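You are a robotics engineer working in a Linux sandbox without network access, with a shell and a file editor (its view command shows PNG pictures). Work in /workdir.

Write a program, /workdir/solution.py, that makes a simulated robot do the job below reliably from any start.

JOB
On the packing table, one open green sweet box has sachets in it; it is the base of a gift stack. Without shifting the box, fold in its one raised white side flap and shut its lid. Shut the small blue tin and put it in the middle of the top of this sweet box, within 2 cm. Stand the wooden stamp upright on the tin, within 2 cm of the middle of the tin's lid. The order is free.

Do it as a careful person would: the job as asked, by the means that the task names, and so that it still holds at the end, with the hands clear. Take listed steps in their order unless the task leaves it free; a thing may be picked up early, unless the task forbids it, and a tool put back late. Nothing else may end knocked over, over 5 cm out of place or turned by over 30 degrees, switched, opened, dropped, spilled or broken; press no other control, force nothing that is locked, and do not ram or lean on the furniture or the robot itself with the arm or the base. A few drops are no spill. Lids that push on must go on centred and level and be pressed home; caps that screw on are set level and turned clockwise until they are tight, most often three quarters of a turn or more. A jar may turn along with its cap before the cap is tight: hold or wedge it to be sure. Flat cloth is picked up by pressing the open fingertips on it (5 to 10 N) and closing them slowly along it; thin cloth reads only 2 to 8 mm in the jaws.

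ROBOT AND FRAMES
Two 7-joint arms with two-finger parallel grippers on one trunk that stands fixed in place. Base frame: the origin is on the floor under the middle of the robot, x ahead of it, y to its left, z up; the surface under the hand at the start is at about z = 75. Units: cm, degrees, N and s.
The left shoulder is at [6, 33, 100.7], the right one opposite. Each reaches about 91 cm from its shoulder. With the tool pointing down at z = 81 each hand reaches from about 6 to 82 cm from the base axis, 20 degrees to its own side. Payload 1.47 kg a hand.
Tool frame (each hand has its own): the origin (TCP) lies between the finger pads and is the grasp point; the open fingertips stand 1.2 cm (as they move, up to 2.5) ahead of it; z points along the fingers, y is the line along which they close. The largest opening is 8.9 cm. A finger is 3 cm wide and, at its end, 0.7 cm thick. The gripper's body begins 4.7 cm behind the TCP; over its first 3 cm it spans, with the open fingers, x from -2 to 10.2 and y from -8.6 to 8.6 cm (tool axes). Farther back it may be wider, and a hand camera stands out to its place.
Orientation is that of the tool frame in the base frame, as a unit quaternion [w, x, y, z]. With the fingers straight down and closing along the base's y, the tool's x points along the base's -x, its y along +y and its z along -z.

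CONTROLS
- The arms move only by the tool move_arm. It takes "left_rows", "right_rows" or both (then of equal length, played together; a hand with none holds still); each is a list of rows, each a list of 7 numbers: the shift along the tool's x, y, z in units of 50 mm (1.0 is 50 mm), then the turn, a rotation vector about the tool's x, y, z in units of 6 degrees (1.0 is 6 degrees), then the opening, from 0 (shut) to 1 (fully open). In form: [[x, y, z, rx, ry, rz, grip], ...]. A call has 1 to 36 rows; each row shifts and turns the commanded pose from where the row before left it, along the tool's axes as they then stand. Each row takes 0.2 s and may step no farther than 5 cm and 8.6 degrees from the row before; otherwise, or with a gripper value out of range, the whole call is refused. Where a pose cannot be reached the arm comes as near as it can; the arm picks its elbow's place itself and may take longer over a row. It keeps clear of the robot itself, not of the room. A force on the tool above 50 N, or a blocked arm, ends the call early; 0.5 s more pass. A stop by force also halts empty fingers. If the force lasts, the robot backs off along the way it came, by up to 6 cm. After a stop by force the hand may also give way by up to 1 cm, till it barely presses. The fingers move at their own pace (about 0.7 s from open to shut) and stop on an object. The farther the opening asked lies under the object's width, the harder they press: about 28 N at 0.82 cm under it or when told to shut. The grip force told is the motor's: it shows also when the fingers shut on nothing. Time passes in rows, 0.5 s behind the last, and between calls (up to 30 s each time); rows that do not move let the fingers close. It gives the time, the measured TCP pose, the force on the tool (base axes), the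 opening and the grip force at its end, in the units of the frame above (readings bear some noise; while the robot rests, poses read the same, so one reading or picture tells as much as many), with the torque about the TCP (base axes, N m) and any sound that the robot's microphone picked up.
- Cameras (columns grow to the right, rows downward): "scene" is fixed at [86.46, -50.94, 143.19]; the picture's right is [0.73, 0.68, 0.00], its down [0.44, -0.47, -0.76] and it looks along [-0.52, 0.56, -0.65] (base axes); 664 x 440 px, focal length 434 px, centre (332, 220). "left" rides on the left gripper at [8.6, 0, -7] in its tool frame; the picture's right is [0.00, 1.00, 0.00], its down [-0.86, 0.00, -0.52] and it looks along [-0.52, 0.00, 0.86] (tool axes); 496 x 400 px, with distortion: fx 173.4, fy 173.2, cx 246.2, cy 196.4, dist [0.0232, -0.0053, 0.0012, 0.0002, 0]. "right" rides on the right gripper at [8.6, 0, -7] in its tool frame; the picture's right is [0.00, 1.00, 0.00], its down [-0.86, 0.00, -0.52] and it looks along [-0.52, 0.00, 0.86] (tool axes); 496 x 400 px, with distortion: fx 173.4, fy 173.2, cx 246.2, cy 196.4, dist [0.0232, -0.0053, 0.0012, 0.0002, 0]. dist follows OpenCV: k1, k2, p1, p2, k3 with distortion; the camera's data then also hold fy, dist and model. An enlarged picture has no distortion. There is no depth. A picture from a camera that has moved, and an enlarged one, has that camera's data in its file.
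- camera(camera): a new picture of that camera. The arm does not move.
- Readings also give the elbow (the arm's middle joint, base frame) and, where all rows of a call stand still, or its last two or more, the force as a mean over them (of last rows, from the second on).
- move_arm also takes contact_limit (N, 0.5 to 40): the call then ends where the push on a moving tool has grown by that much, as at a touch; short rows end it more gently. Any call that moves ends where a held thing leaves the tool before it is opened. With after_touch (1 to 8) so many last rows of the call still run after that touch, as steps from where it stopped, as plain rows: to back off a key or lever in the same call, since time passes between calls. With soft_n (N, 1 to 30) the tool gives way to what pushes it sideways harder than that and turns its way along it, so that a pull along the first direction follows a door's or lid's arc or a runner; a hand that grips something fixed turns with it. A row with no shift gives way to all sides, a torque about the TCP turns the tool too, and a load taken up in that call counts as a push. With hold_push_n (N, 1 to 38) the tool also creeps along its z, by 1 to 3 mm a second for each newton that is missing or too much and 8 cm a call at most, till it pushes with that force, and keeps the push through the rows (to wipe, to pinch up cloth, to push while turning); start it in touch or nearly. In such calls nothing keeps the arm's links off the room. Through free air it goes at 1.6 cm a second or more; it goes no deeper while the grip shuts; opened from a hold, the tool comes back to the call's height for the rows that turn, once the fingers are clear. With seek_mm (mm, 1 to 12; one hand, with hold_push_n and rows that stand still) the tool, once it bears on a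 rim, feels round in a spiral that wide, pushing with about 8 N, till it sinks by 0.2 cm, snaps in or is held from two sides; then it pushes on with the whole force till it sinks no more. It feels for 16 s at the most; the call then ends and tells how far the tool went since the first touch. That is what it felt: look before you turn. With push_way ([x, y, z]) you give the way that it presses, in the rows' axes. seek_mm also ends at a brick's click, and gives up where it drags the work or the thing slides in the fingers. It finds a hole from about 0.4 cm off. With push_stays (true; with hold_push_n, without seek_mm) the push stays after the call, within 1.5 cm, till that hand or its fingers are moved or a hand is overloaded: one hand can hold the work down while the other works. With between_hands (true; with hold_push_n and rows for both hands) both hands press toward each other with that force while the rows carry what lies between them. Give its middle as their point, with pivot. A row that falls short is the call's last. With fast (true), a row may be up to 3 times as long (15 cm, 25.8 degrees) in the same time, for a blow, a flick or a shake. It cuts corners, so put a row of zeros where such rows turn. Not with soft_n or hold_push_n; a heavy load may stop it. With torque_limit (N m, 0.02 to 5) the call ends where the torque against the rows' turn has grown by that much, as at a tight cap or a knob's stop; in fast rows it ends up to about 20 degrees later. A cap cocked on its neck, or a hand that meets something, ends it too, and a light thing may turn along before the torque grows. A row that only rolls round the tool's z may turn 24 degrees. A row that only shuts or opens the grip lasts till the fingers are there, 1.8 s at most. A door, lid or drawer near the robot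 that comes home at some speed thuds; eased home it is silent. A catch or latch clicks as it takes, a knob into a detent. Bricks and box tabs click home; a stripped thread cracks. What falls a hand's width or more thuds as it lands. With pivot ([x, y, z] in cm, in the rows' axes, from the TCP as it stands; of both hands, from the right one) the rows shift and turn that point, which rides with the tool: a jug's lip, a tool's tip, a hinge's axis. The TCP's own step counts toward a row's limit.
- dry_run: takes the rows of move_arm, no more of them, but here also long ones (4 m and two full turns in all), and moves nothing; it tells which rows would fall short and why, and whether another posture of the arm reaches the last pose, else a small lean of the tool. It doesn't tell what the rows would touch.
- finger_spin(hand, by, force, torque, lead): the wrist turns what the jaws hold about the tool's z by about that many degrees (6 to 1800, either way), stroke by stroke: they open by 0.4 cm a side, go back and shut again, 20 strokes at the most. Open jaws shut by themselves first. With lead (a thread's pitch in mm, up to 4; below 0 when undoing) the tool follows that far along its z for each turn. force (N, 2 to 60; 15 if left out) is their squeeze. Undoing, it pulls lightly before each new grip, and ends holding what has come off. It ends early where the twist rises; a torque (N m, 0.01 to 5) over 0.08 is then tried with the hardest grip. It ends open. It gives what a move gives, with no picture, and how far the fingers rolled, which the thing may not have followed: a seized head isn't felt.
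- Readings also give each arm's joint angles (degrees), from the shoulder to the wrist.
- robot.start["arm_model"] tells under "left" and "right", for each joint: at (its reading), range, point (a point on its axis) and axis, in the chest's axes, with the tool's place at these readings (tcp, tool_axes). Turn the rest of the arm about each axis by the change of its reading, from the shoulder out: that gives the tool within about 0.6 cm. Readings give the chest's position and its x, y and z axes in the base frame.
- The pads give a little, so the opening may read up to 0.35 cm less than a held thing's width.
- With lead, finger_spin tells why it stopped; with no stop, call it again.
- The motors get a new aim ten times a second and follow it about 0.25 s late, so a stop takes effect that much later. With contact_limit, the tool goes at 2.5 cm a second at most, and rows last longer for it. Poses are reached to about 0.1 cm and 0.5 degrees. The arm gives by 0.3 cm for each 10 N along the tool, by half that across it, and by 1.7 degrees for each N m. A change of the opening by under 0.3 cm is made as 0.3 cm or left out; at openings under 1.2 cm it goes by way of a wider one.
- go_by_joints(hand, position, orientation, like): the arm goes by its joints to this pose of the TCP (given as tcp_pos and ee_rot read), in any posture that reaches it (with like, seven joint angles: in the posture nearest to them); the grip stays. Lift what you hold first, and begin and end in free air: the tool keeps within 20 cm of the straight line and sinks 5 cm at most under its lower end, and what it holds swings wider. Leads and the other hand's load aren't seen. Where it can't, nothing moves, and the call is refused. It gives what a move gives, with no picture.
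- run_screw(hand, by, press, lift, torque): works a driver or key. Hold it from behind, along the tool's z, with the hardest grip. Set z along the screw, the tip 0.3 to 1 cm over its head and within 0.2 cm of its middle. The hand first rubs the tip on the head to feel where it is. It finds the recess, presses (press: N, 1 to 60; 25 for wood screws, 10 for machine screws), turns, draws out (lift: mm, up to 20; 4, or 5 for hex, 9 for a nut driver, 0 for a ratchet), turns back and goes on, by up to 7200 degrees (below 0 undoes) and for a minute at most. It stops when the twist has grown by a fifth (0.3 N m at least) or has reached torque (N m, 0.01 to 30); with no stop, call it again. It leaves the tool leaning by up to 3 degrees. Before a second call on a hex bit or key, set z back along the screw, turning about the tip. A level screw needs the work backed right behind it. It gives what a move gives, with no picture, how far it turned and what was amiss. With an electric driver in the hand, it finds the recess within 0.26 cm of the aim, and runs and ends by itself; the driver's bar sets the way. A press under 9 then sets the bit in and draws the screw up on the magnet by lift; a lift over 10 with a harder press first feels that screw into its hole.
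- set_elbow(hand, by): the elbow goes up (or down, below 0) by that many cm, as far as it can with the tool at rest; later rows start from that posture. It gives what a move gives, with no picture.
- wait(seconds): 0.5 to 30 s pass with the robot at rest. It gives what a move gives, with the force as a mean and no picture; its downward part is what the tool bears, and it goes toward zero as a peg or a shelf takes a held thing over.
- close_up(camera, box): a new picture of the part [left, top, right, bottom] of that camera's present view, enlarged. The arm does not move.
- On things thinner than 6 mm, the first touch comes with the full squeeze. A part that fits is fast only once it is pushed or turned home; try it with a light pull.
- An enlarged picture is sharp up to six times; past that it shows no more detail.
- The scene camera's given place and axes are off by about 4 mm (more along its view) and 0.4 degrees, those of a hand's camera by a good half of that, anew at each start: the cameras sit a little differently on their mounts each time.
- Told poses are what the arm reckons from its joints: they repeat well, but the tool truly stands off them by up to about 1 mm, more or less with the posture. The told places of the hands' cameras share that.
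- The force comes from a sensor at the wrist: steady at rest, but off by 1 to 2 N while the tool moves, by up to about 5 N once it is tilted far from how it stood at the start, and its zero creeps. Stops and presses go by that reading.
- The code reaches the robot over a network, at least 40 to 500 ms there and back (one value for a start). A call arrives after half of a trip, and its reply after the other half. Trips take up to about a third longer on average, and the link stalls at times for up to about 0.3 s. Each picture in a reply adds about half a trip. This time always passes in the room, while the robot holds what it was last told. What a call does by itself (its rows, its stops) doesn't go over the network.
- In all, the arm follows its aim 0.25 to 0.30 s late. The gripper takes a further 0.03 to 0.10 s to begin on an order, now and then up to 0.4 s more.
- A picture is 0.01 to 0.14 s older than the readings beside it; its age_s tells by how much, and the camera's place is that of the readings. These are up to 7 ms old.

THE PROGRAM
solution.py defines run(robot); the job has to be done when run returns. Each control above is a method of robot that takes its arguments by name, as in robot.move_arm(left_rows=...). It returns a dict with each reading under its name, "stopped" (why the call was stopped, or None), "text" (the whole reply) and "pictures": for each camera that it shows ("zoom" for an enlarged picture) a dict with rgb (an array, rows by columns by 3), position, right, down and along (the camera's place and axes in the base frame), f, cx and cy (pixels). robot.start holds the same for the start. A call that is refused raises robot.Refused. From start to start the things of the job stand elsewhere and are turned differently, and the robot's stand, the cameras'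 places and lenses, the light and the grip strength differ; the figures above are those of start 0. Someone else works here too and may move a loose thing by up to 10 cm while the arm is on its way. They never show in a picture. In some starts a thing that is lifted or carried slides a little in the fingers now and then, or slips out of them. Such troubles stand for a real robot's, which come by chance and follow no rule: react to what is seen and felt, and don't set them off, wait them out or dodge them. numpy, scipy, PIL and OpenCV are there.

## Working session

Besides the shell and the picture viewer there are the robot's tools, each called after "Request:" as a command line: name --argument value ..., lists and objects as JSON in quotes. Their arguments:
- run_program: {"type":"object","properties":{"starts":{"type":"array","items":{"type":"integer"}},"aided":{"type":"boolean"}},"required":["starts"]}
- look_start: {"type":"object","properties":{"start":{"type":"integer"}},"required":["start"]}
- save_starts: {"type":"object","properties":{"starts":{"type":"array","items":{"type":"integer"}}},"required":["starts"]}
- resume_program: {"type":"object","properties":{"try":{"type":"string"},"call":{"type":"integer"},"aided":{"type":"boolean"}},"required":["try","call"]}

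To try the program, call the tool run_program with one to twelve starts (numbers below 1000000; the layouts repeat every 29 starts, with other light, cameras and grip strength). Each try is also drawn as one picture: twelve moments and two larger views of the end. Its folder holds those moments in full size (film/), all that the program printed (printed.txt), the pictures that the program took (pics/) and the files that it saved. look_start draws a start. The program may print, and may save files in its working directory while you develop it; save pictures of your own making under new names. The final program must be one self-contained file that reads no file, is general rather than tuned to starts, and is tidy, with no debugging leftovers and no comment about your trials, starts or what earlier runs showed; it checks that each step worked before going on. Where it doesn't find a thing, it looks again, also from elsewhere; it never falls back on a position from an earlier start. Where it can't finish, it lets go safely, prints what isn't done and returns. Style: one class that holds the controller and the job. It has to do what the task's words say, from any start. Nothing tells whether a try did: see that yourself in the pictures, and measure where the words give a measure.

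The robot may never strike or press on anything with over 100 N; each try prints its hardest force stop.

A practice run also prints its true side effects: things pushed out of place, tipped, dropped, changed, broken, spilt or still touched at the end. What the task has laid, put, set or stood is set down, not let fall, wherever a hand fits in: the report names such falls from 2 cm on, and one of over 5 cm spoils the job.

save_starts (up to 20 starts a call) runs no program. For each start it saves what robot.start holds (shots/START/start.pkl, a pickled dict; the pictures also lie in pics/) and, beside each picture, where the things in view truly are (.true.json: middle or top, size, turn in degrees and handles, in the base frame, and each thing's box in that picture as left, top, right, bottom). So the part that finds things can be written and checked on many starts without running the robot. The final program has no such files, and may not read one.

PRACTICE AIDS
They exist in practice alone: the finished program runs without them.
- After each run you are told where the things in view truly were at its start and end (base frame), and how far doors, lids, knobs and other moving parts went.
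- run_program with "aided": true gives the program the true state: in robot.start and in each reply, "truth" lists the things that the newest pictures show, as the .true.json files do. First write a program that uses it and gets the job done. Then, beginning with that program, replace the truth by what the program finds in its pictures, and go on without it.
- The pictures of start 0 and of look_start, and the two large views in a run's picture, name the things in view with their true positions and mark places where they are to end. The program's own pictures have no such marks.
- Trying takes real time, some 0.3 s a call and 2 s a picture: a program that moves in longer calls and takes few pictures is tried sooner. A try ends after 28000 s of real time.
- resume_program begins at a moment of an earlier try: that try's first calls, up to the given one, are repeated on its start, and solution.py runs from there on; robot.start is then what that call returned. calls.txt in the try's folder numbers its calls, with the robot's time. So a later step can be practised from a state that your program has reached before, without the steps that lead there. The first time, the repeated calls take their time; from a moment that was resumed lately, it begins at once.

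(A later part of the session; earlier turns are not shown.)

```bash
cd /workdir && cat lg.sh; ls runs/024_start81; cat runs/024_start81/printed.txt | head -30; bash lg.sh runs/024_start81 170 | sed -n 1,200p | tail -130
```

```text
#!/bin/bash
# compact log: joins err lines to the move before them
awk '/^        err/{printf " | %s", substr($0,9); next}{printf "\n%s", $0}' "$1/log.txt" | sed 's/  */ /g' | cut -c1-${2:-220}
calls.txt
film
film.png
log.txt
pics
printed.txt
shots.pkl
solution.py
Trouble: the tin slid too far in the fingers
Trouble: the fingers met something on their way to the tin
Trouble: the load slipped out of the right hand
Trouble: the load slipped out of the right hand
The gift stack is built.
54 r 129.8 [44.27, -14.56, 79.12] F [-0.5, -0.2, 1.4] w 0.0 q 8 10 17..-67 TOUCH heard: click tinlid=-0.0
55 r 130.9 [44.17, -14.58, 82.11] F [0.2, -0.3, -0.2] w 0.0 q 8 6 18..-69 
56 r 132.3 [41.68, -14.59, 91.03] F [0.3, -0.3, -0.1] w 8.87 q 9 -10 18..-72 
57 right tin [ 41.8 -14.8 75.7] yaw 7 tilt 0 lid 0.0 q 0.87 err 0.09
== take_stock
58 right tin [ 41.8 -14.8 75.7] yaw 7 tilt 0 lid 0.0 q 0.87 err 0.08
58 right stamp None
58 left stamp None
59 scene stamp [ 85.1 -12.2 78.9] yaw 7 tilt 0 lid 0.0 q 0.92 err 0.61
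59 right box None
60 r 137.0 [34.19, -48.0, 108.19] F [-0.3, -0.3, -0.1] w 8.87 q 3 -43 -20..-156 
61 l 140.7 [37.56, 7.9, 101.95] F [0.0, 0.2, 0.1] w 8.87 q 24 -21 22..-103 
62 left box [41.9 10.2 78.3] yaw 27 tilt 0 lid 0.0 q 0.72 flap 0 err 0.08
== transfer tin
63 l 145.4 [34.04, 48.15, 108.09] F [-0.1, -0.2, 0.1] w 8.87 q 11 -45 -25..-152 
64 dry r every row is in reach
 plan right grasp yaw -83 tilt 0 release yaw -63 tilt 0 cpu 0.2
65 r 149.3 [41.72, -14.73, 89.15] F [0.1, -0.3, -0.1] w 8.87 q 10 -7 17..-73 
66 right tin [ 41.8 -14.8 75.7] yaw 7 tilt 0 lid 0.0 q 0.88 err 0.08
67 r 151.3 [41.85, -14.72, 82.69] F [0.2, 0.2, 0.2] w 8.87 q 10 1 17..-70 
68 right tin [ 41.8 -14.8 75.7] yaw 7 tilt 0 lid 0.0 q 0.85 err 0.14
69 r 155.0 [41.81, -14.86, 77.12] F [0.3, -0.1, 0.3] w 8.87 q 10 10 16..-66 
70 r 156.7 [41.83, -14.86, 77.17] F [0.5, 0.0, 0.2] w 7.21 q 10 10 16..-66 
== carry right tin
71 r 158.9 [41.87, -9.25, 80.38] F [0.1, -0.3, -0.2] w 6.65 q 14 9 19..-64 tin=(41.8,-9.0,75.7,104.0,1)
72 pic tin=(41.8,-9.0,75.7,104.0,0)
72 inhand tin [41.8 -9.1 75.9] yaw 14 tilt 1 lid 0.0 q 0.87 err 0.25
 SLID [-0.24 0.02 -3.04] [-1. 1. 3.]
!! the tin slid too far in the fingers
!! the tin slid too far in the fingers
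== let_go right
73 r 160.2 [41.86, -9.25, 80.39] F [0.2, -0.1, 0.1] w 0.0 q 14 9 19..-64 stopped in row 1 (right hand): the held thing left the tool; the commanded pose is now the 
74 r 162.2 [41.89, -9.17, 92.38] F [0.3, 0.2, 0.1] w 0.0 q 13 -5 20..-69 
== let_go left
== unwind right
75 r 166.4 [39.98, -20.03, 108.02] F [-0.2, 0.2, 0.1] w 8.87 q 24 -37 1..-152 
76 go_by_joints [10.6, -45.3, -24.9, 134.0, -22.0, 79.9, -151.7] [34.7, -37.6, -6.5, 137.0, -15.2, 63.6, -146.3] 
== unwind left
77 go_by_joints [35.0, -37.6, -6.7, 137.0, -15.3, 63.6, -146.3] [34.6, -37.6, -6.5, 136.9, -15.2, 63.6, -146.3] 
== take_stock
78 right tin [41.6 -8.9 75.9] yaw 14 tilt 1 lid 0.0 q 0.90 err 0.32
79 right stamp [ 85.7 -12.3 78.9] yaw 7 tilt 0 lid 0.0 q 0.90 err 0.11
80 left box [41.9 10.1 78.3] yaw 27 tilt 0 lid 0.0 q 0.57 flap 0 err 0.19
== transfer tin
81 r 174.3 [33.97, -47.99, 107.87] F [0.0, 0.3, -0.2] w 8.87 q 15 -47 -27..-149 
82 dry l every row is in reach
 plan left grasp yaw -256 tilt 1 release yaw -243 tilt 0 cpu 0.3
83 l 179.0 [41.69, -8.83, 89.32] F [0.0, -0.2, -0.1] w 8.87 q 36 19 15..-24 
84 left tin [41.9 -9. 75.9] yaw 14 tilt 1 lid 0.0 q 0.87 err 0.27
85 l 181.0 [41.95, -8.77, 82.88] F [-0.1, 0.0, 0.2] w 8.87 q 36 25 14..-22 
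86 left tin [42. -9. 75.9] yaw 14 tilt 1 lid 0.0 q 0.89 err 0.28
87 l 184.9 [42.1, -9.01, 78.01] F [-0.2, 0.3, 2.2] w 8.87 q 37 31 13..-21 TOUCH tin=(50.2,-10.5,75.7,104.0,0)
!! the fingers met something on their way to the tin
== let_go left
88 l 186.8 [42.06, -8.77, 89.89] F [-0.2, 0.1, 0.3] w 8.87 q 35 19 16..-24 
== let_go right
== unwind left
89 l 191.4 [40.12, 19.95, 108.08] F [-0.1, 0.3, 0.0] w 8.87 q 32 -37 -5..-148 
90 go_by_joints [34.9, -37.5, -6.8, 136.9, -15.1, 63.5, -146.6] [15.1, -47.1, -27.4, 134.2, -24.6, 80.8, -148.9] 
== unwind right
91 go_by_joints [34.8, -37.7, -6.8, 137.0, -15.1, 63.6, -146.6] [35.1, -37.3, -6.6, 136.8, -15.6, 63.9, -145.8] 
== take_stock
92 weak1 tin [44. -9.4 75.9] yaw 16 tilt 1 lid 0.0 q 0.19 err 6.26
92 right tin [ 50.2 -10.2 75.7] yaw 14 tilt 0 lid 0.0 q 0.89 err 0.26
93 right stamp [ 85.7 -12.3 78.9] yaw 7 tilt 0 lid 0.0 q 0.89 err 0.15
94 left box [41.9 10.1 78.3] yaw 27 tilt 0 lid 0.0 q 0.57 flap 0 err 0.19
== transfer tin
95 l 199.0 [33.85, 47.95, 107.99] F [-0.2, 0.3, 0.2] w 8.87 q 15 -47 -27..-148 
96 dry r every row is in reach
 plan right grasp yaw -76 tilt 0 release yaw -63 tilt 0 cpu 0.2
97 r 202.9 [50.16, -10.25, 89.09] F [0.4, -0.3, -0.2] w 8.87 q 28 10 -1..-77 
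98 right tin [ 50.2 -10.5 75.7] yaw 14 tilt 0 lid 0.0 q 0.88 err 0.05
99 r 204.9 [50.23, -10.44, 82.61] F [0.3, 0.0, 0.1] w 8.87 q 27 16 -0..-77 
100 right tin [ 50.2 -10.6 75.7] yaw 14 tilt 0 lid 0.0 q 0.86 err 0.11
101 r 208.6 [50.21, -10.57, 77.06] F [0.1, 0.2, -0.1] w 8.87 q 27 23 0..-77 
102 r 210.5 [50.21, -10.57, 77.09] F [0.3, -0.1, 0.1] w 7.21 q 27 23 0..-77 
== carry right tin
103 r 212.5 [46.6, -9.64, 80.38] F [0.5, -0.2, 0.1] w 0.8 q 28 14 2..-75 stopped in row 6 (right hand): the held thing left the tool; the commanded pose is now the tin=(5
!! the load slipped out of the right hand
!! the load slipped out of the right hand
== let_go right
104 r 214.5 [46.57, -9.62, 92.34] F [0.2, -0.2, -0.1] w 0.0 q 28 2 2..-75 
== let_go left
== unwind right
105 r 218.5 [40.05, -19.99, 108.05] F [0.2, -0.3, 0.0] w 8.87 q 34 -38 -6..-146 
106 go_by_joints [15.0, -47.4, -27.0, 134.3, -24.7, 81.3, -148.2] [34.3, -37.5, -6.3, 136.9, -14.9, 63.3, -146.4] 
== unwind left
107 go_by_joints [35.1, -37.8, -6.9, 137.2, -15.6, 63.3, -146.2] [34.3, -37.6, -6.3, 137.0, -14.9, 63.4, -146.4] 
== take_stock
108 weak1 tin [ 48.3 -11.2 79. ] yaw 12 tilt 0 lid 0.0 q 0.72 err 3.80
108 right tin [ 50.1 -10.3 75.7] yaw 12 tilt 0 lid 0.0 q 0.89 err 0.14
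109 right stamp [ 85.8 -12.3 78.9] yaw 6 tilt 0 lid 0.0 q 0.89 err 0.14
110 left box [41.9 10.1 78.3] yaw 27 tilt 0 lid 0.0 q 0.57 flap 0 err 0.21
== transfer tin
111 l 227.8 [33.93, 47.92, 107.92] F [-0.2, 0.2, 0.1] w 8.87 q 15 -47 -27..-148 
112 dry r every row is in reach
 plan right grasp yaw -78 tilt 45 release yaw -63 tilt 45 cpu 0.2
113 r 232.3 [51.84, -18.56, 86.01] F [1.1, 0.2, 0.3] w 8.87 q 23 20 -26..-137 
114 right tin [ 50.2 -10.5 75.7] yaw 12 tilt 0 lid 0.0 q 0.86 err 0.15
115 r 234.4 [50.86, -14.29, 81.55] F [1.1, 0.1, 0.1] w 8.87 q 28 25 -24..-140 
116 right tin [ 50.2 -10.7 75.7] yaw 12 tilt 0 lid 0.0 q 0.87 err 0.28
117 r 237.9 [50.27, -10.53, 77.58] F [0.7, -0.1, 0.2] w 8.87 q 29 30 -20..-142 
118 r 239.8 [50.22, -10.52, 77.56] F [0.6, 0.0, 0.1] w 7.21 q 29 29 -20..-142 tin=(50.2,-10.3,75.7,102.0,0)
== carry right tin
119 r 242.2 [45.66, -9.42, 81.01] F [0.8, 0.3, 0.1] w 2.07 q 32 19 -19..-140 stopped in row 6 (right hand): the held thing left the tool; the commanded pose is now the ti
!! the load slipped out of the right hand
!! the load slipped out of the right hand
== let_go right
120 r 243.8 [45.64, -9.42, 81.01] F [0.6, 0.1, -0.1] w 8.84 q 32 19 -19..-140 
121 r 245.8 [47.33, -16.29, 90.1] F [0.8, 0.1, -0.1] w 8.84 q 26 8 -25..-131 
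== let_go left
== unwind right
122 r 249.9 [40.04, -19.96, 107.92] F [0.2, -0.4, -0.1] w 8.87 q 34 -37 -6..-147 
123 go_by_joints [15.3, -47.4, -27.4, 134.2, -24.8, 81.2, -148.3] [33.8, -37.5, -6.0, 136.9, -14.5, 63.6, -147.0] 
== unwind left
124 go_by_joints [35.2, -37.3, -6.6, 136.8, -15.7, 63.8, -145.6] [33.8, -37.4, -6.0, 136.8, -14.5, 63.5, -146.9] 
== take_stock
125 weak1 tin [ 44.7 -10.2 79.1] yaw 11 tilt 0 lid 0.0 q 0.72 err 3.82
125 right tin [46.2 -9.2 75.7] yaw 11 tilt 0 lid 0.0 q 0.89 err 0.21
126 right stamp [ 85.8 -12.3 78.9] yaw 6 tilt 0 lid 0.0 q 0.89 err 0.14
127 left box [41.9 10.1 78.3] yaw 27 tilt 0 lid 0.0 q 0.57 flap 0 err 0.20
== transfer tin
128 r 257.5 [33.97, -47.97, 107.94] F [0.5, -0.1, -0.3] w 8.87 q 14 -47 -27..-149 
129 dry l every row is in reach
 plan left grasp yaw -259 tilt 0 release yaw -243 tilt 0 cpu 0.2
130 l 262.2 [46.32, -9.13, 89.08] F [-0.2, 0.2, -0.3] w 8.87 q 37 26 11..-29 
131 left tin [46.4 -9.3 75.7] yaw 11 tilt 0 lid 0.0 q 0.89 err 0.18
132 l 264.2 [46.39, -9.36, 82.69] F [-0.3, 0.1, -0.3] w 8.87 q 38 31 10..-28 
133 left tin [46.4 -9.3 75.7] yaw 11 tilt 0 lid 0.0 q 0.88 err 0.19
134 l 267.8 [46.45, -9.21, 77.17] F [-0.3, 0.2, -0.1] w 8.87 q 38 37 9..-27 
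```

```bash
cd /workdir && cp main.py solution.py && cp main.py main_v3.py && python3 - <<'E'
import re,ast
s=open('solution.py').read()
t=ast.parse(s)
names=[n.name for n in ast.walk(t) if isinstance(n,ast.FunctionDef)]
for n in names:
    if len(re.findall(r'\b'+n+r'\b',s))<2: print('unused',n)
for c in set(re.findall(r'^    ([A-Z_]+) =',s,re.M)):
    if len(re.findall(r'\b'+c+r'\b',s))<2: print('unused',c)
print(max(map(len,s.splitlines())), 'open(' in s)
E
```

```text
unused __init__
120 False
```

Request:
run_program --starts '[1015,1016,1017,1018,1019,1020,1021,1022,1023,1024]'

```text
start 1015: the program ran to its end; ended at 219 s after 97 calls; force stops 0; side effects: none; picture: runs/025_start1015/film.png
truly, at the start (base frame, cm): right packed box right dust flap middle [53.6, 11.1, 82.2], turned to 29.9 degrees (shut 0.0, open 150.0); right packed box lid middle [54.4, 17.8, 86.5], turned to 66.0 degrees (shut 0.0, open 115.0); ink pad lid middle [46.8, -11.3, 79.3], turned to 49.9 degrees (shut 0.0, open 135.0); ink pad middle [48.2, -11.3, 75.7], turned 89.0 degrees; right packed box top top [54.4, 17.9, 86.6], turned -71.0 degrees; rubber stamp middle [71.9, -17.2, 78.9], turned -91.0 degrees; right packed box tuck flap middle [51.6, 16.9, 91.7], turned to 62.1 degrees (shut 10.0, open 80.0); right packed box left dust flap middle [49.7, 22.5, 81.5], turned to -0.0 degrees (shut 0.0, open 150.0); sweet sachet middle [51.6, 17.0, 77.8], turned 19.0 degrees; packed sweet box middle [51.4, 16.8, 78.3], turned -71.0 degrees; sweet sachet middle [51.6, 17.0, 77.2], turned 19.0 degrees; sweet sachet middle [51.6, 17.0, 76.6], turned 19.0 degrees; sweet sachet middle [51.6, 17.0, 76.1], turned 19.0 degrees; sweet sachet middle [62.9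, 11.1, 75.3], turned 147.0 degrees; sweet sachet middle [68.2, 22.4, 75.8], turned -51.0 degrees; sweet sachet middle [70.0, 18.1, 76.1], turned -42.0 degrees
truly, at the end (base frame, cm): right packed box right dust flap middle [53.4, 11.2, 81.5], turned to -0.0 degrees (shut 0.0, open 150.0); right packed box lid middle [51.3, 16.8, 81.6], turned to -0.0 degrees (shut 0.0, open 115.0); ink pad lid middle [51.3, 16.7, 83.2], turned to -0.0 degrees (shut 0.0, open 135.0); ink pad middle [51.1, 16.7, 82.4], turned 110.0 degrees; right packed box top top [51.2, 16.8, 81.7], turned -71.0 degrees; rubber stamp middle [51.3, 16.4, 87.3], turned -85.0 degrees; right packed box left dust flap middle [49.5, 22.5, 81.5], turned to -0.0 degrees (shut 0.0, open 150.0); tuck flap middle [53.8, 69.2, 75.0], turned to -0.3 degrees (shut 0.0, open 90.0); tuck flap middle [53.9, 69.6, 75.1], turned to -0.3 degrees (shut 0.0, open 90.0); tuck flap middle [48.9, 74.5, 75.7], turned to -0.0 degrees (shut 0.0, open 90.0); right packed box tuck flap middle [46.4, 15.1, 80.7], turned to 9.9 degrees (shut 10.0, open 80.0)
truly, parts that move: right packed box right dust flap turns from 0 (shut) to 150 (open) degrees: 29.9 at the start, -0 to 29.9 on the way, -0 at the end; right packed box lid turns from 0 (shut) to 115 (open) degrees: 66 at the start, -0 to 66 on the way, -0 at the end; ink pad lid turns from 0 (shut) to 135 (open) degrees: 49.9 at the start, -0 to 49.9 on the way, -0 at the end; right packed box tuck flap turns from 10 (shut) to 80 (open) degrees: 62.1 at the start, 1.2 to 74.4 on the way, 9.9 at the end; right packed box left dust flap turns from 0 (shut) to 150 (open) degrees: -0 at the start, -0 to -0 on the way, -0 at the end; tuck flap turns from 0 (shut) to 90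 (open) degrees: -0.3 at the start, -0.3 to -0.3 on the way, -0.3 at the end; tuck flap turns from 0 (shut) to 90 (open) degrees: -0.3 at the start, -0.3 to -0.3 on the way, -0.3 at the end; tuck flap turns from 0 (shut) to 90 (open) degrees: -0 at the start, -0 to -0 on the way, -0 at the end
The gift stack is built.

start 1016: the program ran to its end; ended at 229 s after 97 calls; force stops 0; side effects: none; picture: runs/025_start1016/film.png
truly, at the start (base frame, cm): right packed box right dust flap middle [55.7, 10.5, 82.2], turned to 29.9 degrees (shut 0.0, open 150.0); right packed box lid middle [56.9, 17.2, 86.5], turned to 66.0 degrees (shut 0.0, open 115.0); ink pad lid middle [47.5, -11.8, 79.3], turned to 49.9 degrees (shut 0.0, open 135.0); ink pad middle [48.9, -11.9, 75.7], turned 86.0 degrees; right packed box top top [56.9, 17.2, 86.6], turned -75.0 degrees; rubber stamp middle [68.9, -33.2, 78.9], turned -94.0 degrees; right packed box tuck flap middle [54.0, 16.4, 91.7], turned to 62.1 degrees (shut 10.0, open 80.0); right packed box left dust flap middle [52.5, 22.1, 81.5], turned to -0.0 degrees (shut 0.0, open 150.0); sweet sachet middle [54.1, 16.5, 77.8], turned 16.0 degrees; packed sweet box middle [53.8, 16.3, 78.3], turned -75.0 degrees; sweet sachet middle [54.1, 16.5, 77.2], turned 16.0 degrees; sweet sachet middle [54.1, 16.5, 76.6], turned 16.0 degrees
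truly, at the end (base frame, cm): right packed box right dust flap middle [55.4, 10.5, 81.5], turned to -0.0 degrees (shut 0.0, open 150.0); right packed box lid middle [53.6, 16.2, 81.6], turned to -0.0 degrees (shut 0.0, open 115.0); ink pad lid middle [53.4, 16.5, 83.2], turned to -0.0 degrees (shut 0.0, open 135.0); ink pad middle [53.3, 16.5, 82.4], turned 105.0 degrees; right packed box top top [53.6, 16.2, 81.7], turned -75.0 degrees; rubber stamp middle [52.9, 16.1, 87.3], turned -90.0 degrees; right packed box left dust flap middle [52.3, 22.0, 81.5], turned to -0.0 degrees (shut 0.0, open 150.0)
truly, parts that move: right packed box right dust flap turns from 0 (shut) to 150 (open) degrees: 29.9 at the start, -0 to 29.9 on the way, -0 at the end; right packed box lid turns from 0 (shut) to 115 (open) degrees: 66 at the start, -0 to 66 on the way, -0 at the end; ink pad lid turns from 0 (shut) to 135 (open) degrees: 49.9 at the start, -0 to 49.9 on the way, -0 at the end; right packed box tuck flap turns from 10 (shut) to 80 (open) degrees: 62.1 at the start, 0.1 to 72.3 on the way, 9.9 at the end; right packed box left dust flap turns from 0 (shut) to 150 (open) degrees: -0 at the start, -0 to -0 on the way, -0 at the end; check scale tare button slides from 0 (shut) to 2 (open) mm: -0 at the start, -0 to -0 on the way, -0 at the end
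The gift stack is built.

start 1017: the program ran to its end; ended at 208 s after 107 calls; force stops 0; side effects: none; picture: runs/025_start1017/film.png
truly, at the start (base frame, cm): right packed box right dust flap middle [55.2, 16.6, 82.2], turned to 29.9 degrees (shut 0.0, open 150.0); right packed box lid middle [55.4, 23.3, 86.5], turned to 66.0 degrees (shut 0.0, open 115.0); ink pad lid middle [51.4, -2.9, 79.3], turned to 49.9 degrees (shut 0.0, open 135.0); ink pad middle [52.8, -2.8, 75.7], turned 95.0 degrees; right packed box top top [55.4, 23.3, 86.6], turned -66.0 degrees; rubber stamp middle [69.6, -27.0, 78.9], turned -85.0 degrees; right packed box tuck flap middle [52.7, 22.1, 91.7], turned to 62.1 degrees (shut 10.0, open 80.0); right packed box left dust flap middle [50.3, 27.5, 81.5], turned to -0.0 degrees (shut 0.0, open 150.0); sweet sachet middle [52.7, 22.2, 77.8], turned 25.0 degrees; packed sweet box middle [52.5, 22.0, 78.3], turned -66.0 degrees; sweet sachet middle [52.7, 22.2, 77.2], turned 25.0 degrees; sweet sachet middle [52.7, 22.2, 76.6], turned 25.0 degrees; sweet sachet middle [52.7, 22.2, 76.1], turned 25.0 degrees
truly, at the end (base frame, cm): right packed box right dust flap middle [55.0, 16.7, 81.5], turned to -0.0 degrees (shut 0.0, open 150.0); right packed box lid middle [52.3, 22.0, 81.6], turned to -0.0 degrees (shut 0.0, open 115.0); ink pad lid middle [52.1, 22.1, 83.2], turned to -0.0 degrees (shut 0.0, open 135.0); ink pad middle [52.0, 22.0, 82.4], turned 115.0 degrees; right packed box top top [52.2, 21.9, 81.7], turned -65.0 degrees; rubber stamp middle [52.2, 22.1, 87.3], turned -50.0 degrees; right packed box left dust flap middle [50.0, 27.5, 81.5], turned to -0.0 degrees (shut 0.0,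 open 150.0); right packed box tuck flap middle [47.6, 19.8, 80.7], turned to 9.9 degrees (shut 10.0, open 80.0); sweet sachet middle [52.5, 22.2, 77.8], turned 25.0 degrees; packed sweet box middle [52.2, 21.9, 78.3], turned -65.0 degrees; sweet sachet middle [52.5, 22.2, 77.2], turned 25.0 degrees; sweet sachet middle [52.5, 22.2, 76.6], turned 25.0 degrees; sweet sachet middle [52.4, 23.2, 75.5], turned 25.0 degrees
truly, parts that move: right packed box right dust flap turns from 0 (shut) to 150 (open) degrees: 29.9 at the start, -0 to 29.9 on the way, -0 at the end; right packed box lid turns from 0 (shut) to 115 (open) degrees: 66 at the start, -0 to 66 on the way, -0 at the end; ink pad lid turns from 0 (shut) to 135 (open) degrees: 49.9 at the start, -0 to 49.9 on the way, -0 at the end; right packed box tuck flap turns from 10 (shut) to 80 (open) degrees: 62.1 at the start, 2.1 to 73.1 on the way, 9.9 at the end; right packed box left dust flap turns from 0 (shut) to 150 (open) degrees: -0 at the start, -0 to -0 on the way, -0 at the end; check scale tare button slides from 0 (shut) to 2 (open) mm: -0 at the start, -0 to -0 on the way, -0 at the end
The gift stack is built.

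start 1018: the program ran to its end; ended at 188 s after 96 calls; force stops 0; side effects: none; picture: runs/025_start1018/film.png
truly, at the start (base frame, cm): right packed box right dust flap middle [58.3, 11.7, 82.2], turned to 29.9 degrees (shut 0.0, open 150.0); right packed box lid middle [59.1, 18.4, 86.5], turned to 66.0 degrees (shut 0.0, open 115.0); ink pad lid middle [51.6, -7.0, 79.3], turned to 49.9 degrees (shut 0.0, open 135.0); ink pad middle [53.0, -7.0, 75.7], turned 89.0 degrees; right packed box top top [59.1, 18.5, 86.6], turned -71.0 degrees; rubber stamp middle [77.9, -17.2, 78.9], turned -91.0 degrees; right packed box tuck flap middle [56.3, 17.5, 91.7], turned to 62.1 degrees (shut 10.0, open 80.0); right packed box left dust flap middle [54.4, 23.1, 81.5], turned to -0.0 degrees (shut 0.0, open 150.0); sweet sachet middle [56.3, 17.6, 77.8], turned 19.0 degrees; packed sweet box middle [56.1, 17.4, 78.3], turned -71.0 degrees; sweet sachet middle [56.3, 17.6, 77.2], turned 19.0 degrees; sweet sachet middle [56.3, 17.6, 76.6], turned 19.0 degrees; sweet sachet middle [56.3, 17.6, 76.1], turned 19.0 degrees
truly, at the end (base frame, cm): right packed box right dust flap middle [58.1, 11.8, 81.5], turned to -0.0 degrees (shut 0.0, open 150.0); right packed box lid middle [56.0, 17.4, 81.6], turned to -0.0 degrees (shut 0.0, open 115.0); ink pad lid middle [55.9, 17.3, 83.2], turned to -0.0 degrees (shut 0.0, open 135.0); ink pad middle [55.7, 17.3, 82.4], turned 110.0 degrees; right packed box top top [55.9, 17.3, 81.7], turned -71.0 degrees; rubber stamp middle [55.6, 17.0, 87.3], turned -70.0 degrees; right packed box left dust flap middle [54.2, 23.0, 81.5], turned to -0.0 degrees (shut 0.0, open 150.0)
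truly, parts that move: right packed box right dust flap turns from 0 (shut) to 150 (open) degrees: 29.9 at the start, -0 to 29.9 on the way, -0 at the end; right packed box lid turns from 0 (shut) to 115 (open) degrees: 66 at the start, -0 to 66 on the way, -0 at the end; ink pad lid turns from 0 (shut) to 135 (open) degrees: 49.9 at the start, -0 to 49.9 on the way, -0 at the end; right packed box tuck flap turns from 10 (shut) to 80 (open) degrees: 62.1 at the start, -2.7 to 73.3 on the way, 9.9 at the end; right packed box left dust flap turns from 0 (shut) to 150 (open) degrees: -0 at the start, -0 to -0 on the way, -0 at the end; check scale tare button slides from 0 (shut) to 2 (open) mm: -0 at the start, -0 to -0 on the way, -0 at the end
The gift stack is built.

start 1019: the program ran to its end; ended at 294 s after 132 calls; force stops 0; side effects: none; picture: runs/025_start1019/film.png
truly, at the start (base frame, cm): right packed box right dust flap middle [57.1, 8.0, 82.2], turned to 29.9 degrees (shut 0.0, open 150.0); right packed box lid middle [58.4, 14.7, 86.5], turned to 66.0 degrees (shut 0.0, open 115.0); ink pad lid middle [50.0, -10.9, 79.3], turned to 49.9 degrees (shut 0.0, open 135.0); ink pad middle [51.3, -11.0, 75.7], turned 85.0 degrees; right packed box top top [58.4, 14.7, 86.6], turned -75.0 degrees; rubber stamp middle [79.8, -25.0, 78.9], turned -95.0 degrees; right packed box tuck flap middle [55.5, 13.9, 91.7], turned to 62.1 degrees (shut 10.0, open 80.0); right packed box left dust flap middle [54.0, 19.7, 81.5], turned to -0.0 degrees (shut 0.0, open 150.0); sweet sachet middle [55.5, 14.1, 77.8], turned 15.0 degrees; packed sweet box middle [55.3, 13.9, 78.3], turned -75.0 degrees; sweet sachet middle [55.5,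 14.1, 77.2], turned 15.0 degrees; sweet sachet middle [55.5, 14.1, 76.6], turned 15.0 degrees
truly, at the end (base frame, cm): right packed box right dust flap middle [57.5, 8.2, 81.5], turned to -0.0 degrees (shut 0.0, open 150.0); right packed box lid middle [55.8, 13.9, 81.7], turned to 0.6 degrees (shut 0.0, open 115.0); ink pad lid middle [56.3, 13.7, 83.3], turned to -0.0 degrees (shut 0.0, open 135.0); ink pad middle [56.1, 13.7, 82.4], turned 105.0 degrees; right packed box top top [55.7, 13.9, 81.8], turned -75.0 degrees; rubber stamp middle [55.8, 14.2, 87.4], turned -91.0 degrees; right packed box tuck flap middle [49.9, 12.3, 81.3], turned to 70.3 degrees (shut 10.0, open 80.0); right packed box left dust flap middle [54.4, 19.7, 81.5], turned to -0.0 degrees (shut 0.0, open 150.0)
truly, parts that move: right packed box right dust flap turns from 0 (shut) to 150 (open) degrees: 29.9 at the start, -0 to 29.9 on the way, -0 at the end; right packed box lid turns from 0 (shut) to 115 (open) degrees: 66 at the start, 0.3 to 66 on the way, 0.6 at the end; ink pad lid turns from 0 (shut) to 135 (open) degrees: 49.9 at the start, -0 to 49.9 on the way, -0 at the end; right packed box tuck flap turns from 10 (shut) to 80 (open) degrees: 62.1 at the start, 0.4 to 78.2 on the way, 70.3 at the end; right packed box left dust flap turns from 0 (shut) to 150 (open) degrees: -0 at the start, -0 to -0 on the way, -0 at the end; check scale tare button slides from 0 (shut) to 2 (open) mm: -0 at the start, -0 to -0 on the way, -0 at the end
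Not done: tucking in the tongue of the lid
The gift stack is built.

start 1020: the program ran to its end; ended at 197 s after 97 calls; force stops 0; side effects: none; picture: runs/025_start1020/film.png
truly, at the start (base frame, cm): right packed box right dust flap middle [53.3, 11.8, 82.2], turned to 29.9 degrees (shut 0.0, open 150.0); right packed box lid middle [53.7, 18.5, 86.5], turned to 66.0 degrees (shut 0.0, open 115.0); ink pad lid middle [47.6, -9.3, 79.3], turned to 49.9 degrees (shut 0.0, open 135.0); ink pad middle [49.0, -9.3, 75.7], turned 92.0 degrees; right packed box top top [53.7, 18.5, 86.6], turned -68.0 degrees; rubber stamp middle [71.7, -33.8, 78.9], turned -88.0 degrees; right packed box tuck flap middle [50.9, 17.4, 91.7], turned to 62.1 degrees (shut 10.0, open 80.0); right packed box left dust flap middle [48.8, 22.9, 81.5], turned to -0.0 degrees (shut 0.0, open 150.0); sweet sachet middle [51.0, 17.6, 77.8], turned 22.0 degrees; packed sweet box middle [50.7, 17.3, 78.3], turned -68.0 degrees; sweet sachet middle [51.0, 17.6, 77.2], turned 22.0 degrees; sweet sachet middle [51.0, 17.6, 76.6], turned 22.0 degrees; sweet sachet middle [51.0, 17.6, 76.1], turned 22.0 degrees; sweet sachet middle [62.5, 12.2, 75.3], turned 150.0 degrees; sweet sachet middle [67.2, 23.8, 75.8], turned -48.0 degrees; sweet sachet middle [69.3, 19.6, 76.1], turned -39.0 degrees
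truly, at the end (base frame, cm): right packed box right dust flap middle [53.0, 12.0, 81.5], turned to -0.0 degrees (shut 0.0, open 150.0); right packed box lid middle [50.6, 17.4, 81.6], turned to -0.0 degrees (shut 0.0, open 115.0); ink pad lid middle [50.8, 17.3, 83.2], turned to -0.0 degrees (shut 0.0, open 135.0); ink pad middle [50.6, 17.2, 82.4], turned 112.0 degrees; right packed box top top [50.6, 17.4, 81.7], turned -68.0 degrees; rubber stamp middle [50.7, 17.2, 87.3], turned -82.0 degrees; right packed box left dust flap middle [48.6, 23.0, 81.5], turned to -0.0 degrees (shut 0.0, open 150.0); tuck flap middle [50.4, 69.8, 75.0], turned to -0.3 degrees (shut 0.0, open 90.0); tuck flap middle [50.4, 70.1, 75.1], turned to -0.3 degrees (shut 0.0, open 90.0); tuck flap middle [45.2, 74.8, 75.7], turned to -0.0 degrees (shut 0.0, open 90.0); right packed box tuck flap middle [45.8, 15.5, 80.7], turned to 9.9 degrees (shut 10.0, open 80.0); tuck flap middle [46.7, 74.7, 75.3], turned to 0.0 degrees (shut 0.0, open 90.0); tuck flap middle [47.2, 75.4, 75.5], turned to 0.0 degrees (shut 0.0, open 90.0); upper dust flap middle [39.4, 78.1, 75.3], turned to 0.3 degrees (shut 0.0, open 90.0)
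truly, parts that move: right packed box right dust flap turns from 0 (shut) to 150 (open) degrees: 29.9 at the start, -0 to 29.9 on the way, -0 at the end; right packed box lid turns from 0 (shut) to 115 (open) degrees: 66 at the start, -0 to 66 on the way, -0 at the end; ink pad lid turns from 0 (shut) to 135 (open) degrees: 49.9 at the start, -0 to 49.9 on the way, -0 at the end; right packed box tuck flap turns from 10 (shut) to 80 (open) degrees: 62.1 at the start, 0.9 to 73.1 on the way, 9.9 at the end; right packed box left dust flap turns from 0 (shut) to 150 (open) degrees: -0 at the start, -0 to -0 on the way, -0 at the end; tuck flap turns from 0 (shut) to 90 (open) degrees: -0.3 at the start, -0.3 to -0.3 on the way, -0.3 at the end; tuck flap turns from 0 (shut) to 90 (open) degrees: -0.3 at the start, -0.3 to -0.3 on the way, -0.3 at the end; tuck flap turns from 0 (shut) to 90 (open) degrees: -0 at the start, -0 to -0 on the way, -0 at the end
The gift stack is built.

start 1021: the program ran to its end; ended at 237 s after 109 calls; force stops 0; side effects: none; picture: runs/025_start1021/film.png
truly, at the start (base frame, cm): right packed box right dust flap middle [56.9, 4.8, 82.2], turned to 29.9 degrees (shut 0.0, open 150.0); right packed box lid middle [58.0, 11.5, 86.5], turned to 66.0 degrees (shut 0.0, open 115.0); ink pad lid middle [49.3, -15.7, 79.3], turned to 49.9 degrees (shut 0.0, open 135.0); ink pad middle [50.7, -15.8, 75.7], turned 87.0 degrees; right packed box top top [58.0, 11.5, 86.6], turned -73.0 degrees; rubber stamp middle [68.1, -23.8, 78.9], turned -93.0 degrees; right packed box tuck flap middle [55.1, 10.6, 91.7], turned to 62.1 degrees (shut 10.0, open 80.0); right packed box left dust flap middle [53.5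, 16.4, 81.5], turned to -0.0 degrees (shut 0.0, open 150.0); sweet sachet middle [55.2, 10.8, 77.8], turned 17.0 degrees; packed sweet box middle [54.9, 10.6, 78.3], turned -73.0 degrees; sweet sachet middle [55.2, 10.8, 77.2], turned 17.0 degrees; sweet sachet middle [55.2, 10.8, 76.6], turned 17.0 degrees; sweet sachet middle [55.2, 10.8, 76.1], turned 17.0 degrees; sweet sachet middle [66.2, 4.4, 75.3], turned 145.0 degrees; sweet sachet middle [71.9, 15.5, 75.8], turned -54.0 degrees; sweet sachet middle [73.6, 11.1, 76.1], turned -44.0 degrees
truly, at the end (base frame, cm): right packed box right dust flap middle [56.7, 4.8, 81.5], turned to -0.0 degrees (shut 0.0, open 150.0); right packed box lid middle [54.8, 10.5, 81.6], turned to -0.0 degrees (shut 0.0, open 115.0); ink pad lid middle [54.7, 10.6, 83.2], turned to -0.0 degrees (shut 0.0, open 135.0); ink pad middle [54.5, 10.6, 82.4], turned 107.0 degrees; right packed box top top [54.7, 10.4, 81.7], turned -73.0 degrees; rubber stamp middle [54.1, 10.6, 87.3], turned -87.0 degrees; right packed box tuck flap middle [49.8, 8.9, 80.7], turned to 9.9 degrees (shut 10.0, open 80.0); upper dust flap middle [49.0, 71.6, 75.1], turned to 0.0 degrees (shut 0.0, open 90.0); upper dust flap middle [49.2, 72.1, 75.3], turned to 0.3 degrees (shut 0.0, open 90.0); tuck flap middle [54.7, 68.3, 75.7], turned to -0.0 degrees (shut 0.0, open 90.0); tuck flap middle [59.4, 62.8, 75.0], turned to -0.3 degrees (shut 0.0, open 90.0); tuck flap middle [59.5, 63.2, 75.1], turned to -0.3 degrees (shut 0.0, open 90.0); tuck flap middle [56.2, 68.0, 75.3], turned to 0.0 degrees (shut 0.0, open 90.0); tuck flap middle [56.7, 68.8, 75.5], turned to 0.0 degrees (shut 0.0, open 90.0)
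truly, parts that move: right packed box right dust flap turns from 0 (shut) to 150 (open) degrees: 29.9 at the start, -0 to 29.9 on the way, -0 at the end; right packed box lid turns from 0 (shut) to 115 (open) degrees: 66 at the start, -0 to 66 on the way, -0 at the end; ink pad lid turns from 0 (shut) to 135 (open) degrees: 49.9 at the start, -0 to 49.9 on the way, -0 at the end; right packed box tuck flap turns from 10 (shut) to 80 (open) degrees: 62.1 at the start, -1.3 to 73.8 on the way, 9.9 at the end; right packed box left dust flap turns from 0 (shut) to 150 (open) degrees: -0 at the start, -0 to -0 on the way, -0 at the end; upper dust flap turns from 0 (shut) to 90 (open) degrees: 0 at the start, 0 to 0 on the way, 0 at the end; upper dust flap turns from 0 (shut) to 90 (open) degrees: 0.3 at the start, 0.3 to 0.3 on the way, 0.3 at the end; tuck flap turns from 0 (shut) to 90 (open) degrees: -0 at the start, -0 to -0 on the way, -0 at the end
The gift stack is built.

start 1022: the program ran to its end; ended at 247 s after 126 calls; force stops 0; side effects: none; picture: runs/025_start1022/film.png
truly, at the start (base frame, cm): right packed box right dust flap middle [60.2, 11.0, 82.2], turned to 29.9 degrees (shut 0.0, open 150.0); right packed box lid middle [61.1, 17.7, 86.5], turned to 66.0 degrees (shut 0.0, open 115.0); ink pad lid middle [52.9, -11.8, 79.3], turned to 49.9 degrees (shut 0.0, open 135.0); ink pad middle [54.3, -11.9, 75.7], turned 88.0 degrees; right packed box top top [61.2, 17.7, 86.6], turned -72.0 degrees; rubber stamp middle [72.3, -26.0, 78.9], turned -92.0 degrees; right packed box tuck flap middle [58.3, 16.8, 91.7], turned to 62.1 degrees (shut 10.0, open 80.0); right packed box left dust flap middle [56.6,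 22.5, 81.5], turned to -0.0 degrees (shut 0.0, open 150.0); sweet sachet middle [58.4, 17.0, 77.8], turned 18.0 degrees; packed sweet box middle [58.1, 16.8, 78.3], turned -72.0 degrees; sweet sachet middle [58.4, 17.0, 77.2], turned 18.0 degrees; sweet sachet middle [58.4, 17.0, 76.6], turned 18.0 degrees; sweet sachet middle [58.4, 17.0, 76.1], turned 18.0 degrees
truly, at the end (base frame, cm): right packed box right dust flap middle [60.3, 11.2, 81.5], turned to -0.0 degrees (shut 0.0, open 150.0); right packed box lid middle [58.3, 16.8, 81.6], turned to -0.0 degrees (shut 0.0, open 115.0); ink pad lid middle [58.7, 16.5, 83.2], turned to -0.0 degrees (shut 0.0, open 135.0); ink pad middle [58.5, 16.5, 82.4], turned 109.0 degrees; right packed box top top [58.2, 16.8, 81.7], turned -72.0 degrees; rubber stamp middle [58.6, 16.8, 87.3], turned -176.0 degrees; right packed box left dust flap middle [56.6, 22.5, 81.5], turned to -0.0 degrees (shut 0.0, open 150.0)
truly, parts that move: right packed box right dust flap turns from 0 (shut) to 150 (open) degrees: 29.9 at the start, -0 to 29.9 on the way, -0 at the end; right packed box lid turns from 0 (shut) to 115 (open) degrees: 66 at the start, -0 to 66 on the way, -0 at the end; ink pad lid turns from 0 (shut) to 135 (open) degrees: 49.9 at the start, -0 to 49.9 on the way, -0 at the end; right packed box tuck flap turns from 10 (shut) to 80 (open) degrees: 62.1 at the start, -1.7 to 75.8 on the way, 9.9 at the end; right packed box left dust flap turns from 0 (shut) to 150 (open) degrees: -0 at the start, -0 to -0 on the way, -0 at the end; check scale tare button slides from 0 (shut) to 2 (open) mm: -0 at the start, -0 to -0 on the way, -0 at the end
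Trouble: the load slipped out of the right hand
The gift stack is built.

start 1023: the program ran to its end; ended at 229 s after 95 calls; force stops 0; side effects: none; picture: runs/025_start1023/film.png
truly, at the start (base frame, cm): right packed box right dust flap middle [59.8, 12.3, 82.2], turned to 29.9 degrees (shut 0.0, open 150.0); right packed box lid middle [60.4, 19.0, 86.5], turned to 66.0 degrees (shut 0.0, open 115.0); ink pad lid middle [53.8, -10.7, 79.3], turned to 49.9 degrees (shut 0.0, open 135.0); ink pad middle [55.2, -10.7, 75.7], turned 91.0 degrees; right packed box top top [60.5, 19.0, 86.6], turned -69.0 degrees; rubber stamp middle [91.8, -24.4, 78.9], turned -89.0 degrees; right packed box tuck flap middle [57.6, 18.0, 91.7], turned to 62.1 degrees (shut 10.0, open 80.0); right packed box left dust flap middle [55.6, 23.6, 81.5], turned to -0.0 degrees (shut 0.0, open 150.0); sweet sachet middle [57.7, 18.1, 77.8], turned 21.0 degrees; packed sweet box middle [57.4, 17.9, 78.3], turned -69.0 degrees
truly, at the end (base frame, cm): right packed box right dust flap middle [59.6, 12.4, 81.5], turned to -0.0 degrees (shut 0.0, open 150.0); right packed box lid middle [57.2, 17.8, 81.6], turned to -0.0 degrees (shut 0.0, open 115.0); ink pad lid middle [57.0, 18.1, 83.2], turned to -0.0 degrees (shut 0.0, open 135.0); ink pad middle [56.9, 18.1, 82.4], turned 111.0 degrees; right packed box top top [57.2, 17.8, 81.7], turned -69.0 degrees; rubber stamp middle [57.5, 17.9, 87.3], turned -85.0 degrees; right packed box left dust flap middle [55.3, 23.5, 81.5], turned to -0.0 degrees (shut 0.0, open 150.0)
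truly, parts that move: right packed box right dust flap turns from 0 (shut) to 150 (open) degrees: 29.9 at the start, -0 to 29.9 on the way, -0 at the end; right packed box lid turns from 0 (shut) to 115 (open) degrees: 66 at the start, -0 to 66 on the way, -0 at the end; ink pad lid turns from 0 (shut) to 135 (open) degrees: 49.9 at the start, -0 to 49.9 on the way, -0 at the end; right packed box tuck flap turns from 10 (shut) to 80 (open) degrees: 62.1 at the start, -4 to 72 on the way, 9.9 at the end; right packed box left dust flap turns from 0 (shut) to 150 (open) degrees: -0 at the start, -0 to -0 on the way, -0 at the end; check scale tare button slides from 0 (shut) to 2 (open) mm: -0 at the start, -0 to -0 on the way, -0 at the end
The gift stack is built.

start 1024: the program ran to its end; ended at 216 s after 108 calls; force stops 0; side effects: none; picture: runs/025_start1024/film.png
truly, at the start (base frame, cm): right packed box right dust flap middle [52.9, 13.4, 82.2], turned to 29.9 degrees (shut 0.0, open 150.0); right packed box lid middle [53.4, 20.2, 86.5], turned to 66.0 degrees (shut 0.0, open 115.0); ink pad lid middle [47.7, -10.2, 79.3], turned to 49.9 degrees (shut 0.0, open 135.0); ink pad middle [49.1, -10.2, 75.7], turned 92.0 degrees; right packed box top top [53.4, 20.2, 86.6], turned -68.0 degrees; rubber stamp middle [87.6, -6.0, 78.9], turned -88.0 degrees; right packed box tuck flap middle [50.6, 19.0, 91.7], turned to 62.1 degrees (shut 10.0, open 80.0); right packed box left dust flap middle [48.4, 24.6, 81.5], turned to -0.0 degrees (shut 0.0, open 150.0); sweet sachet middle [50.6, 19.2, 77.8], turned 22.0 degrees; packed sweet box middle [50.4, 19.0, 78.3], turned -68.0 degrees; sweet sachet middle [50.6, 19.2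, 77.2], turned 22.0 degrees; sweet sachet middle [50.6, 19.2, 76.6], turned 22.0 degrees; sweet sachet middle [50.6, 19.2, 76.1], turned 22.0 degrees; sweet sachet middle [62.2, 13.8, 75.3], turned 150.0 degrees; sweet sachet middle [66.9, 25.4, 75.8], turned -48.0 degrees; sweet sachet middle [68.9, 21.2, 76.1], turned -39.0 degrees
truly, at the end (base frame, cm): right packed box right dust flap middle [52.4, 13.3, 81.5], turned to -0.0 degrees (shut 0.0, open 150.0); right packed box lid middle [49.9, 18.7, 81.6], turned to -0.0 degrees (shut 0.0, open 115.0); ink pad lid middle [49.5, 18.7, 83.2], turned to -0.0 degrees (shut 0.0, open 135.0); ink pad middle [49.4, 18.6, 82.4], turned 112.0 degrees; right packed box top top [49.9, 18.7, 81.7], turned -68.0 degrees; rubber stamp middle [50.4, 18.7, 87.3], turned -83.0 degrees; right packed box left dust flap middle [47.9, 24.3, 81.5], turned to -0.0 degrees (shut 0.0, open 150.0); right packed box tuck flap middle [45.1, 16.8, 80.7], turned to 9.9 degrees (shut 10.0, open 80.0); tuck flap middle [50.0, 71.4, 75.0], turned to -0.3 degrees (shut 0.0, open 90.0); tuck flap middle [50.1, 71.8, 75.1], turned to -0.3 degrees (shut 0.0, open 90.0); tuck flap middle [44.8, 76.4, 75.7], turned to -0.0 degrees (shut 0.0, open 90.0); sweet sachet middle [50.1, 18.9, 77.8], turned 23.0 degrees
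truly, parts that move: right packed box right dust flap turns from 0 (shut) to 150 (open) degrees: 29.9 at the start, -0 to 29.9 on the way, -0 at the end; right packed box lid turns from 0 (shut) to 115 (open) degrees: 66 at the start, -0 to 66 on the way, -0 at the end; ink pad lid turns from 0 (shut) to 135 (open) degrees: 49.9 at the start, -0 to 49.9 on the way, -0 at the end; right packed box tuck flap turns from 10 (shut) to 80 (open) degrees: 62.1 at the start, -2.1 to 75.2 on the way, 9.9 at the end; right packed box left dust flap turns from 0 (shut) to 150 (open) degrees: -0 at the start, -0 to -0 on the way, -0 at the end; tuck flap turns from 0 (shut) to 90 (open) degrees: -0.3 at the start, -0.3 to -0.3 on the way, -0.3 at the end; tuck flap turns from 0 (shut) to 90 (open) degrees: -0.3 at the start, -0.3 to -0.3 on the way, -0.3 at the end; tuck flap turns from 0 (shut) to 90 (open) degrees: -0 at the start, -0 to -0 on the way, -0 at the end
The gift stack is built.
```

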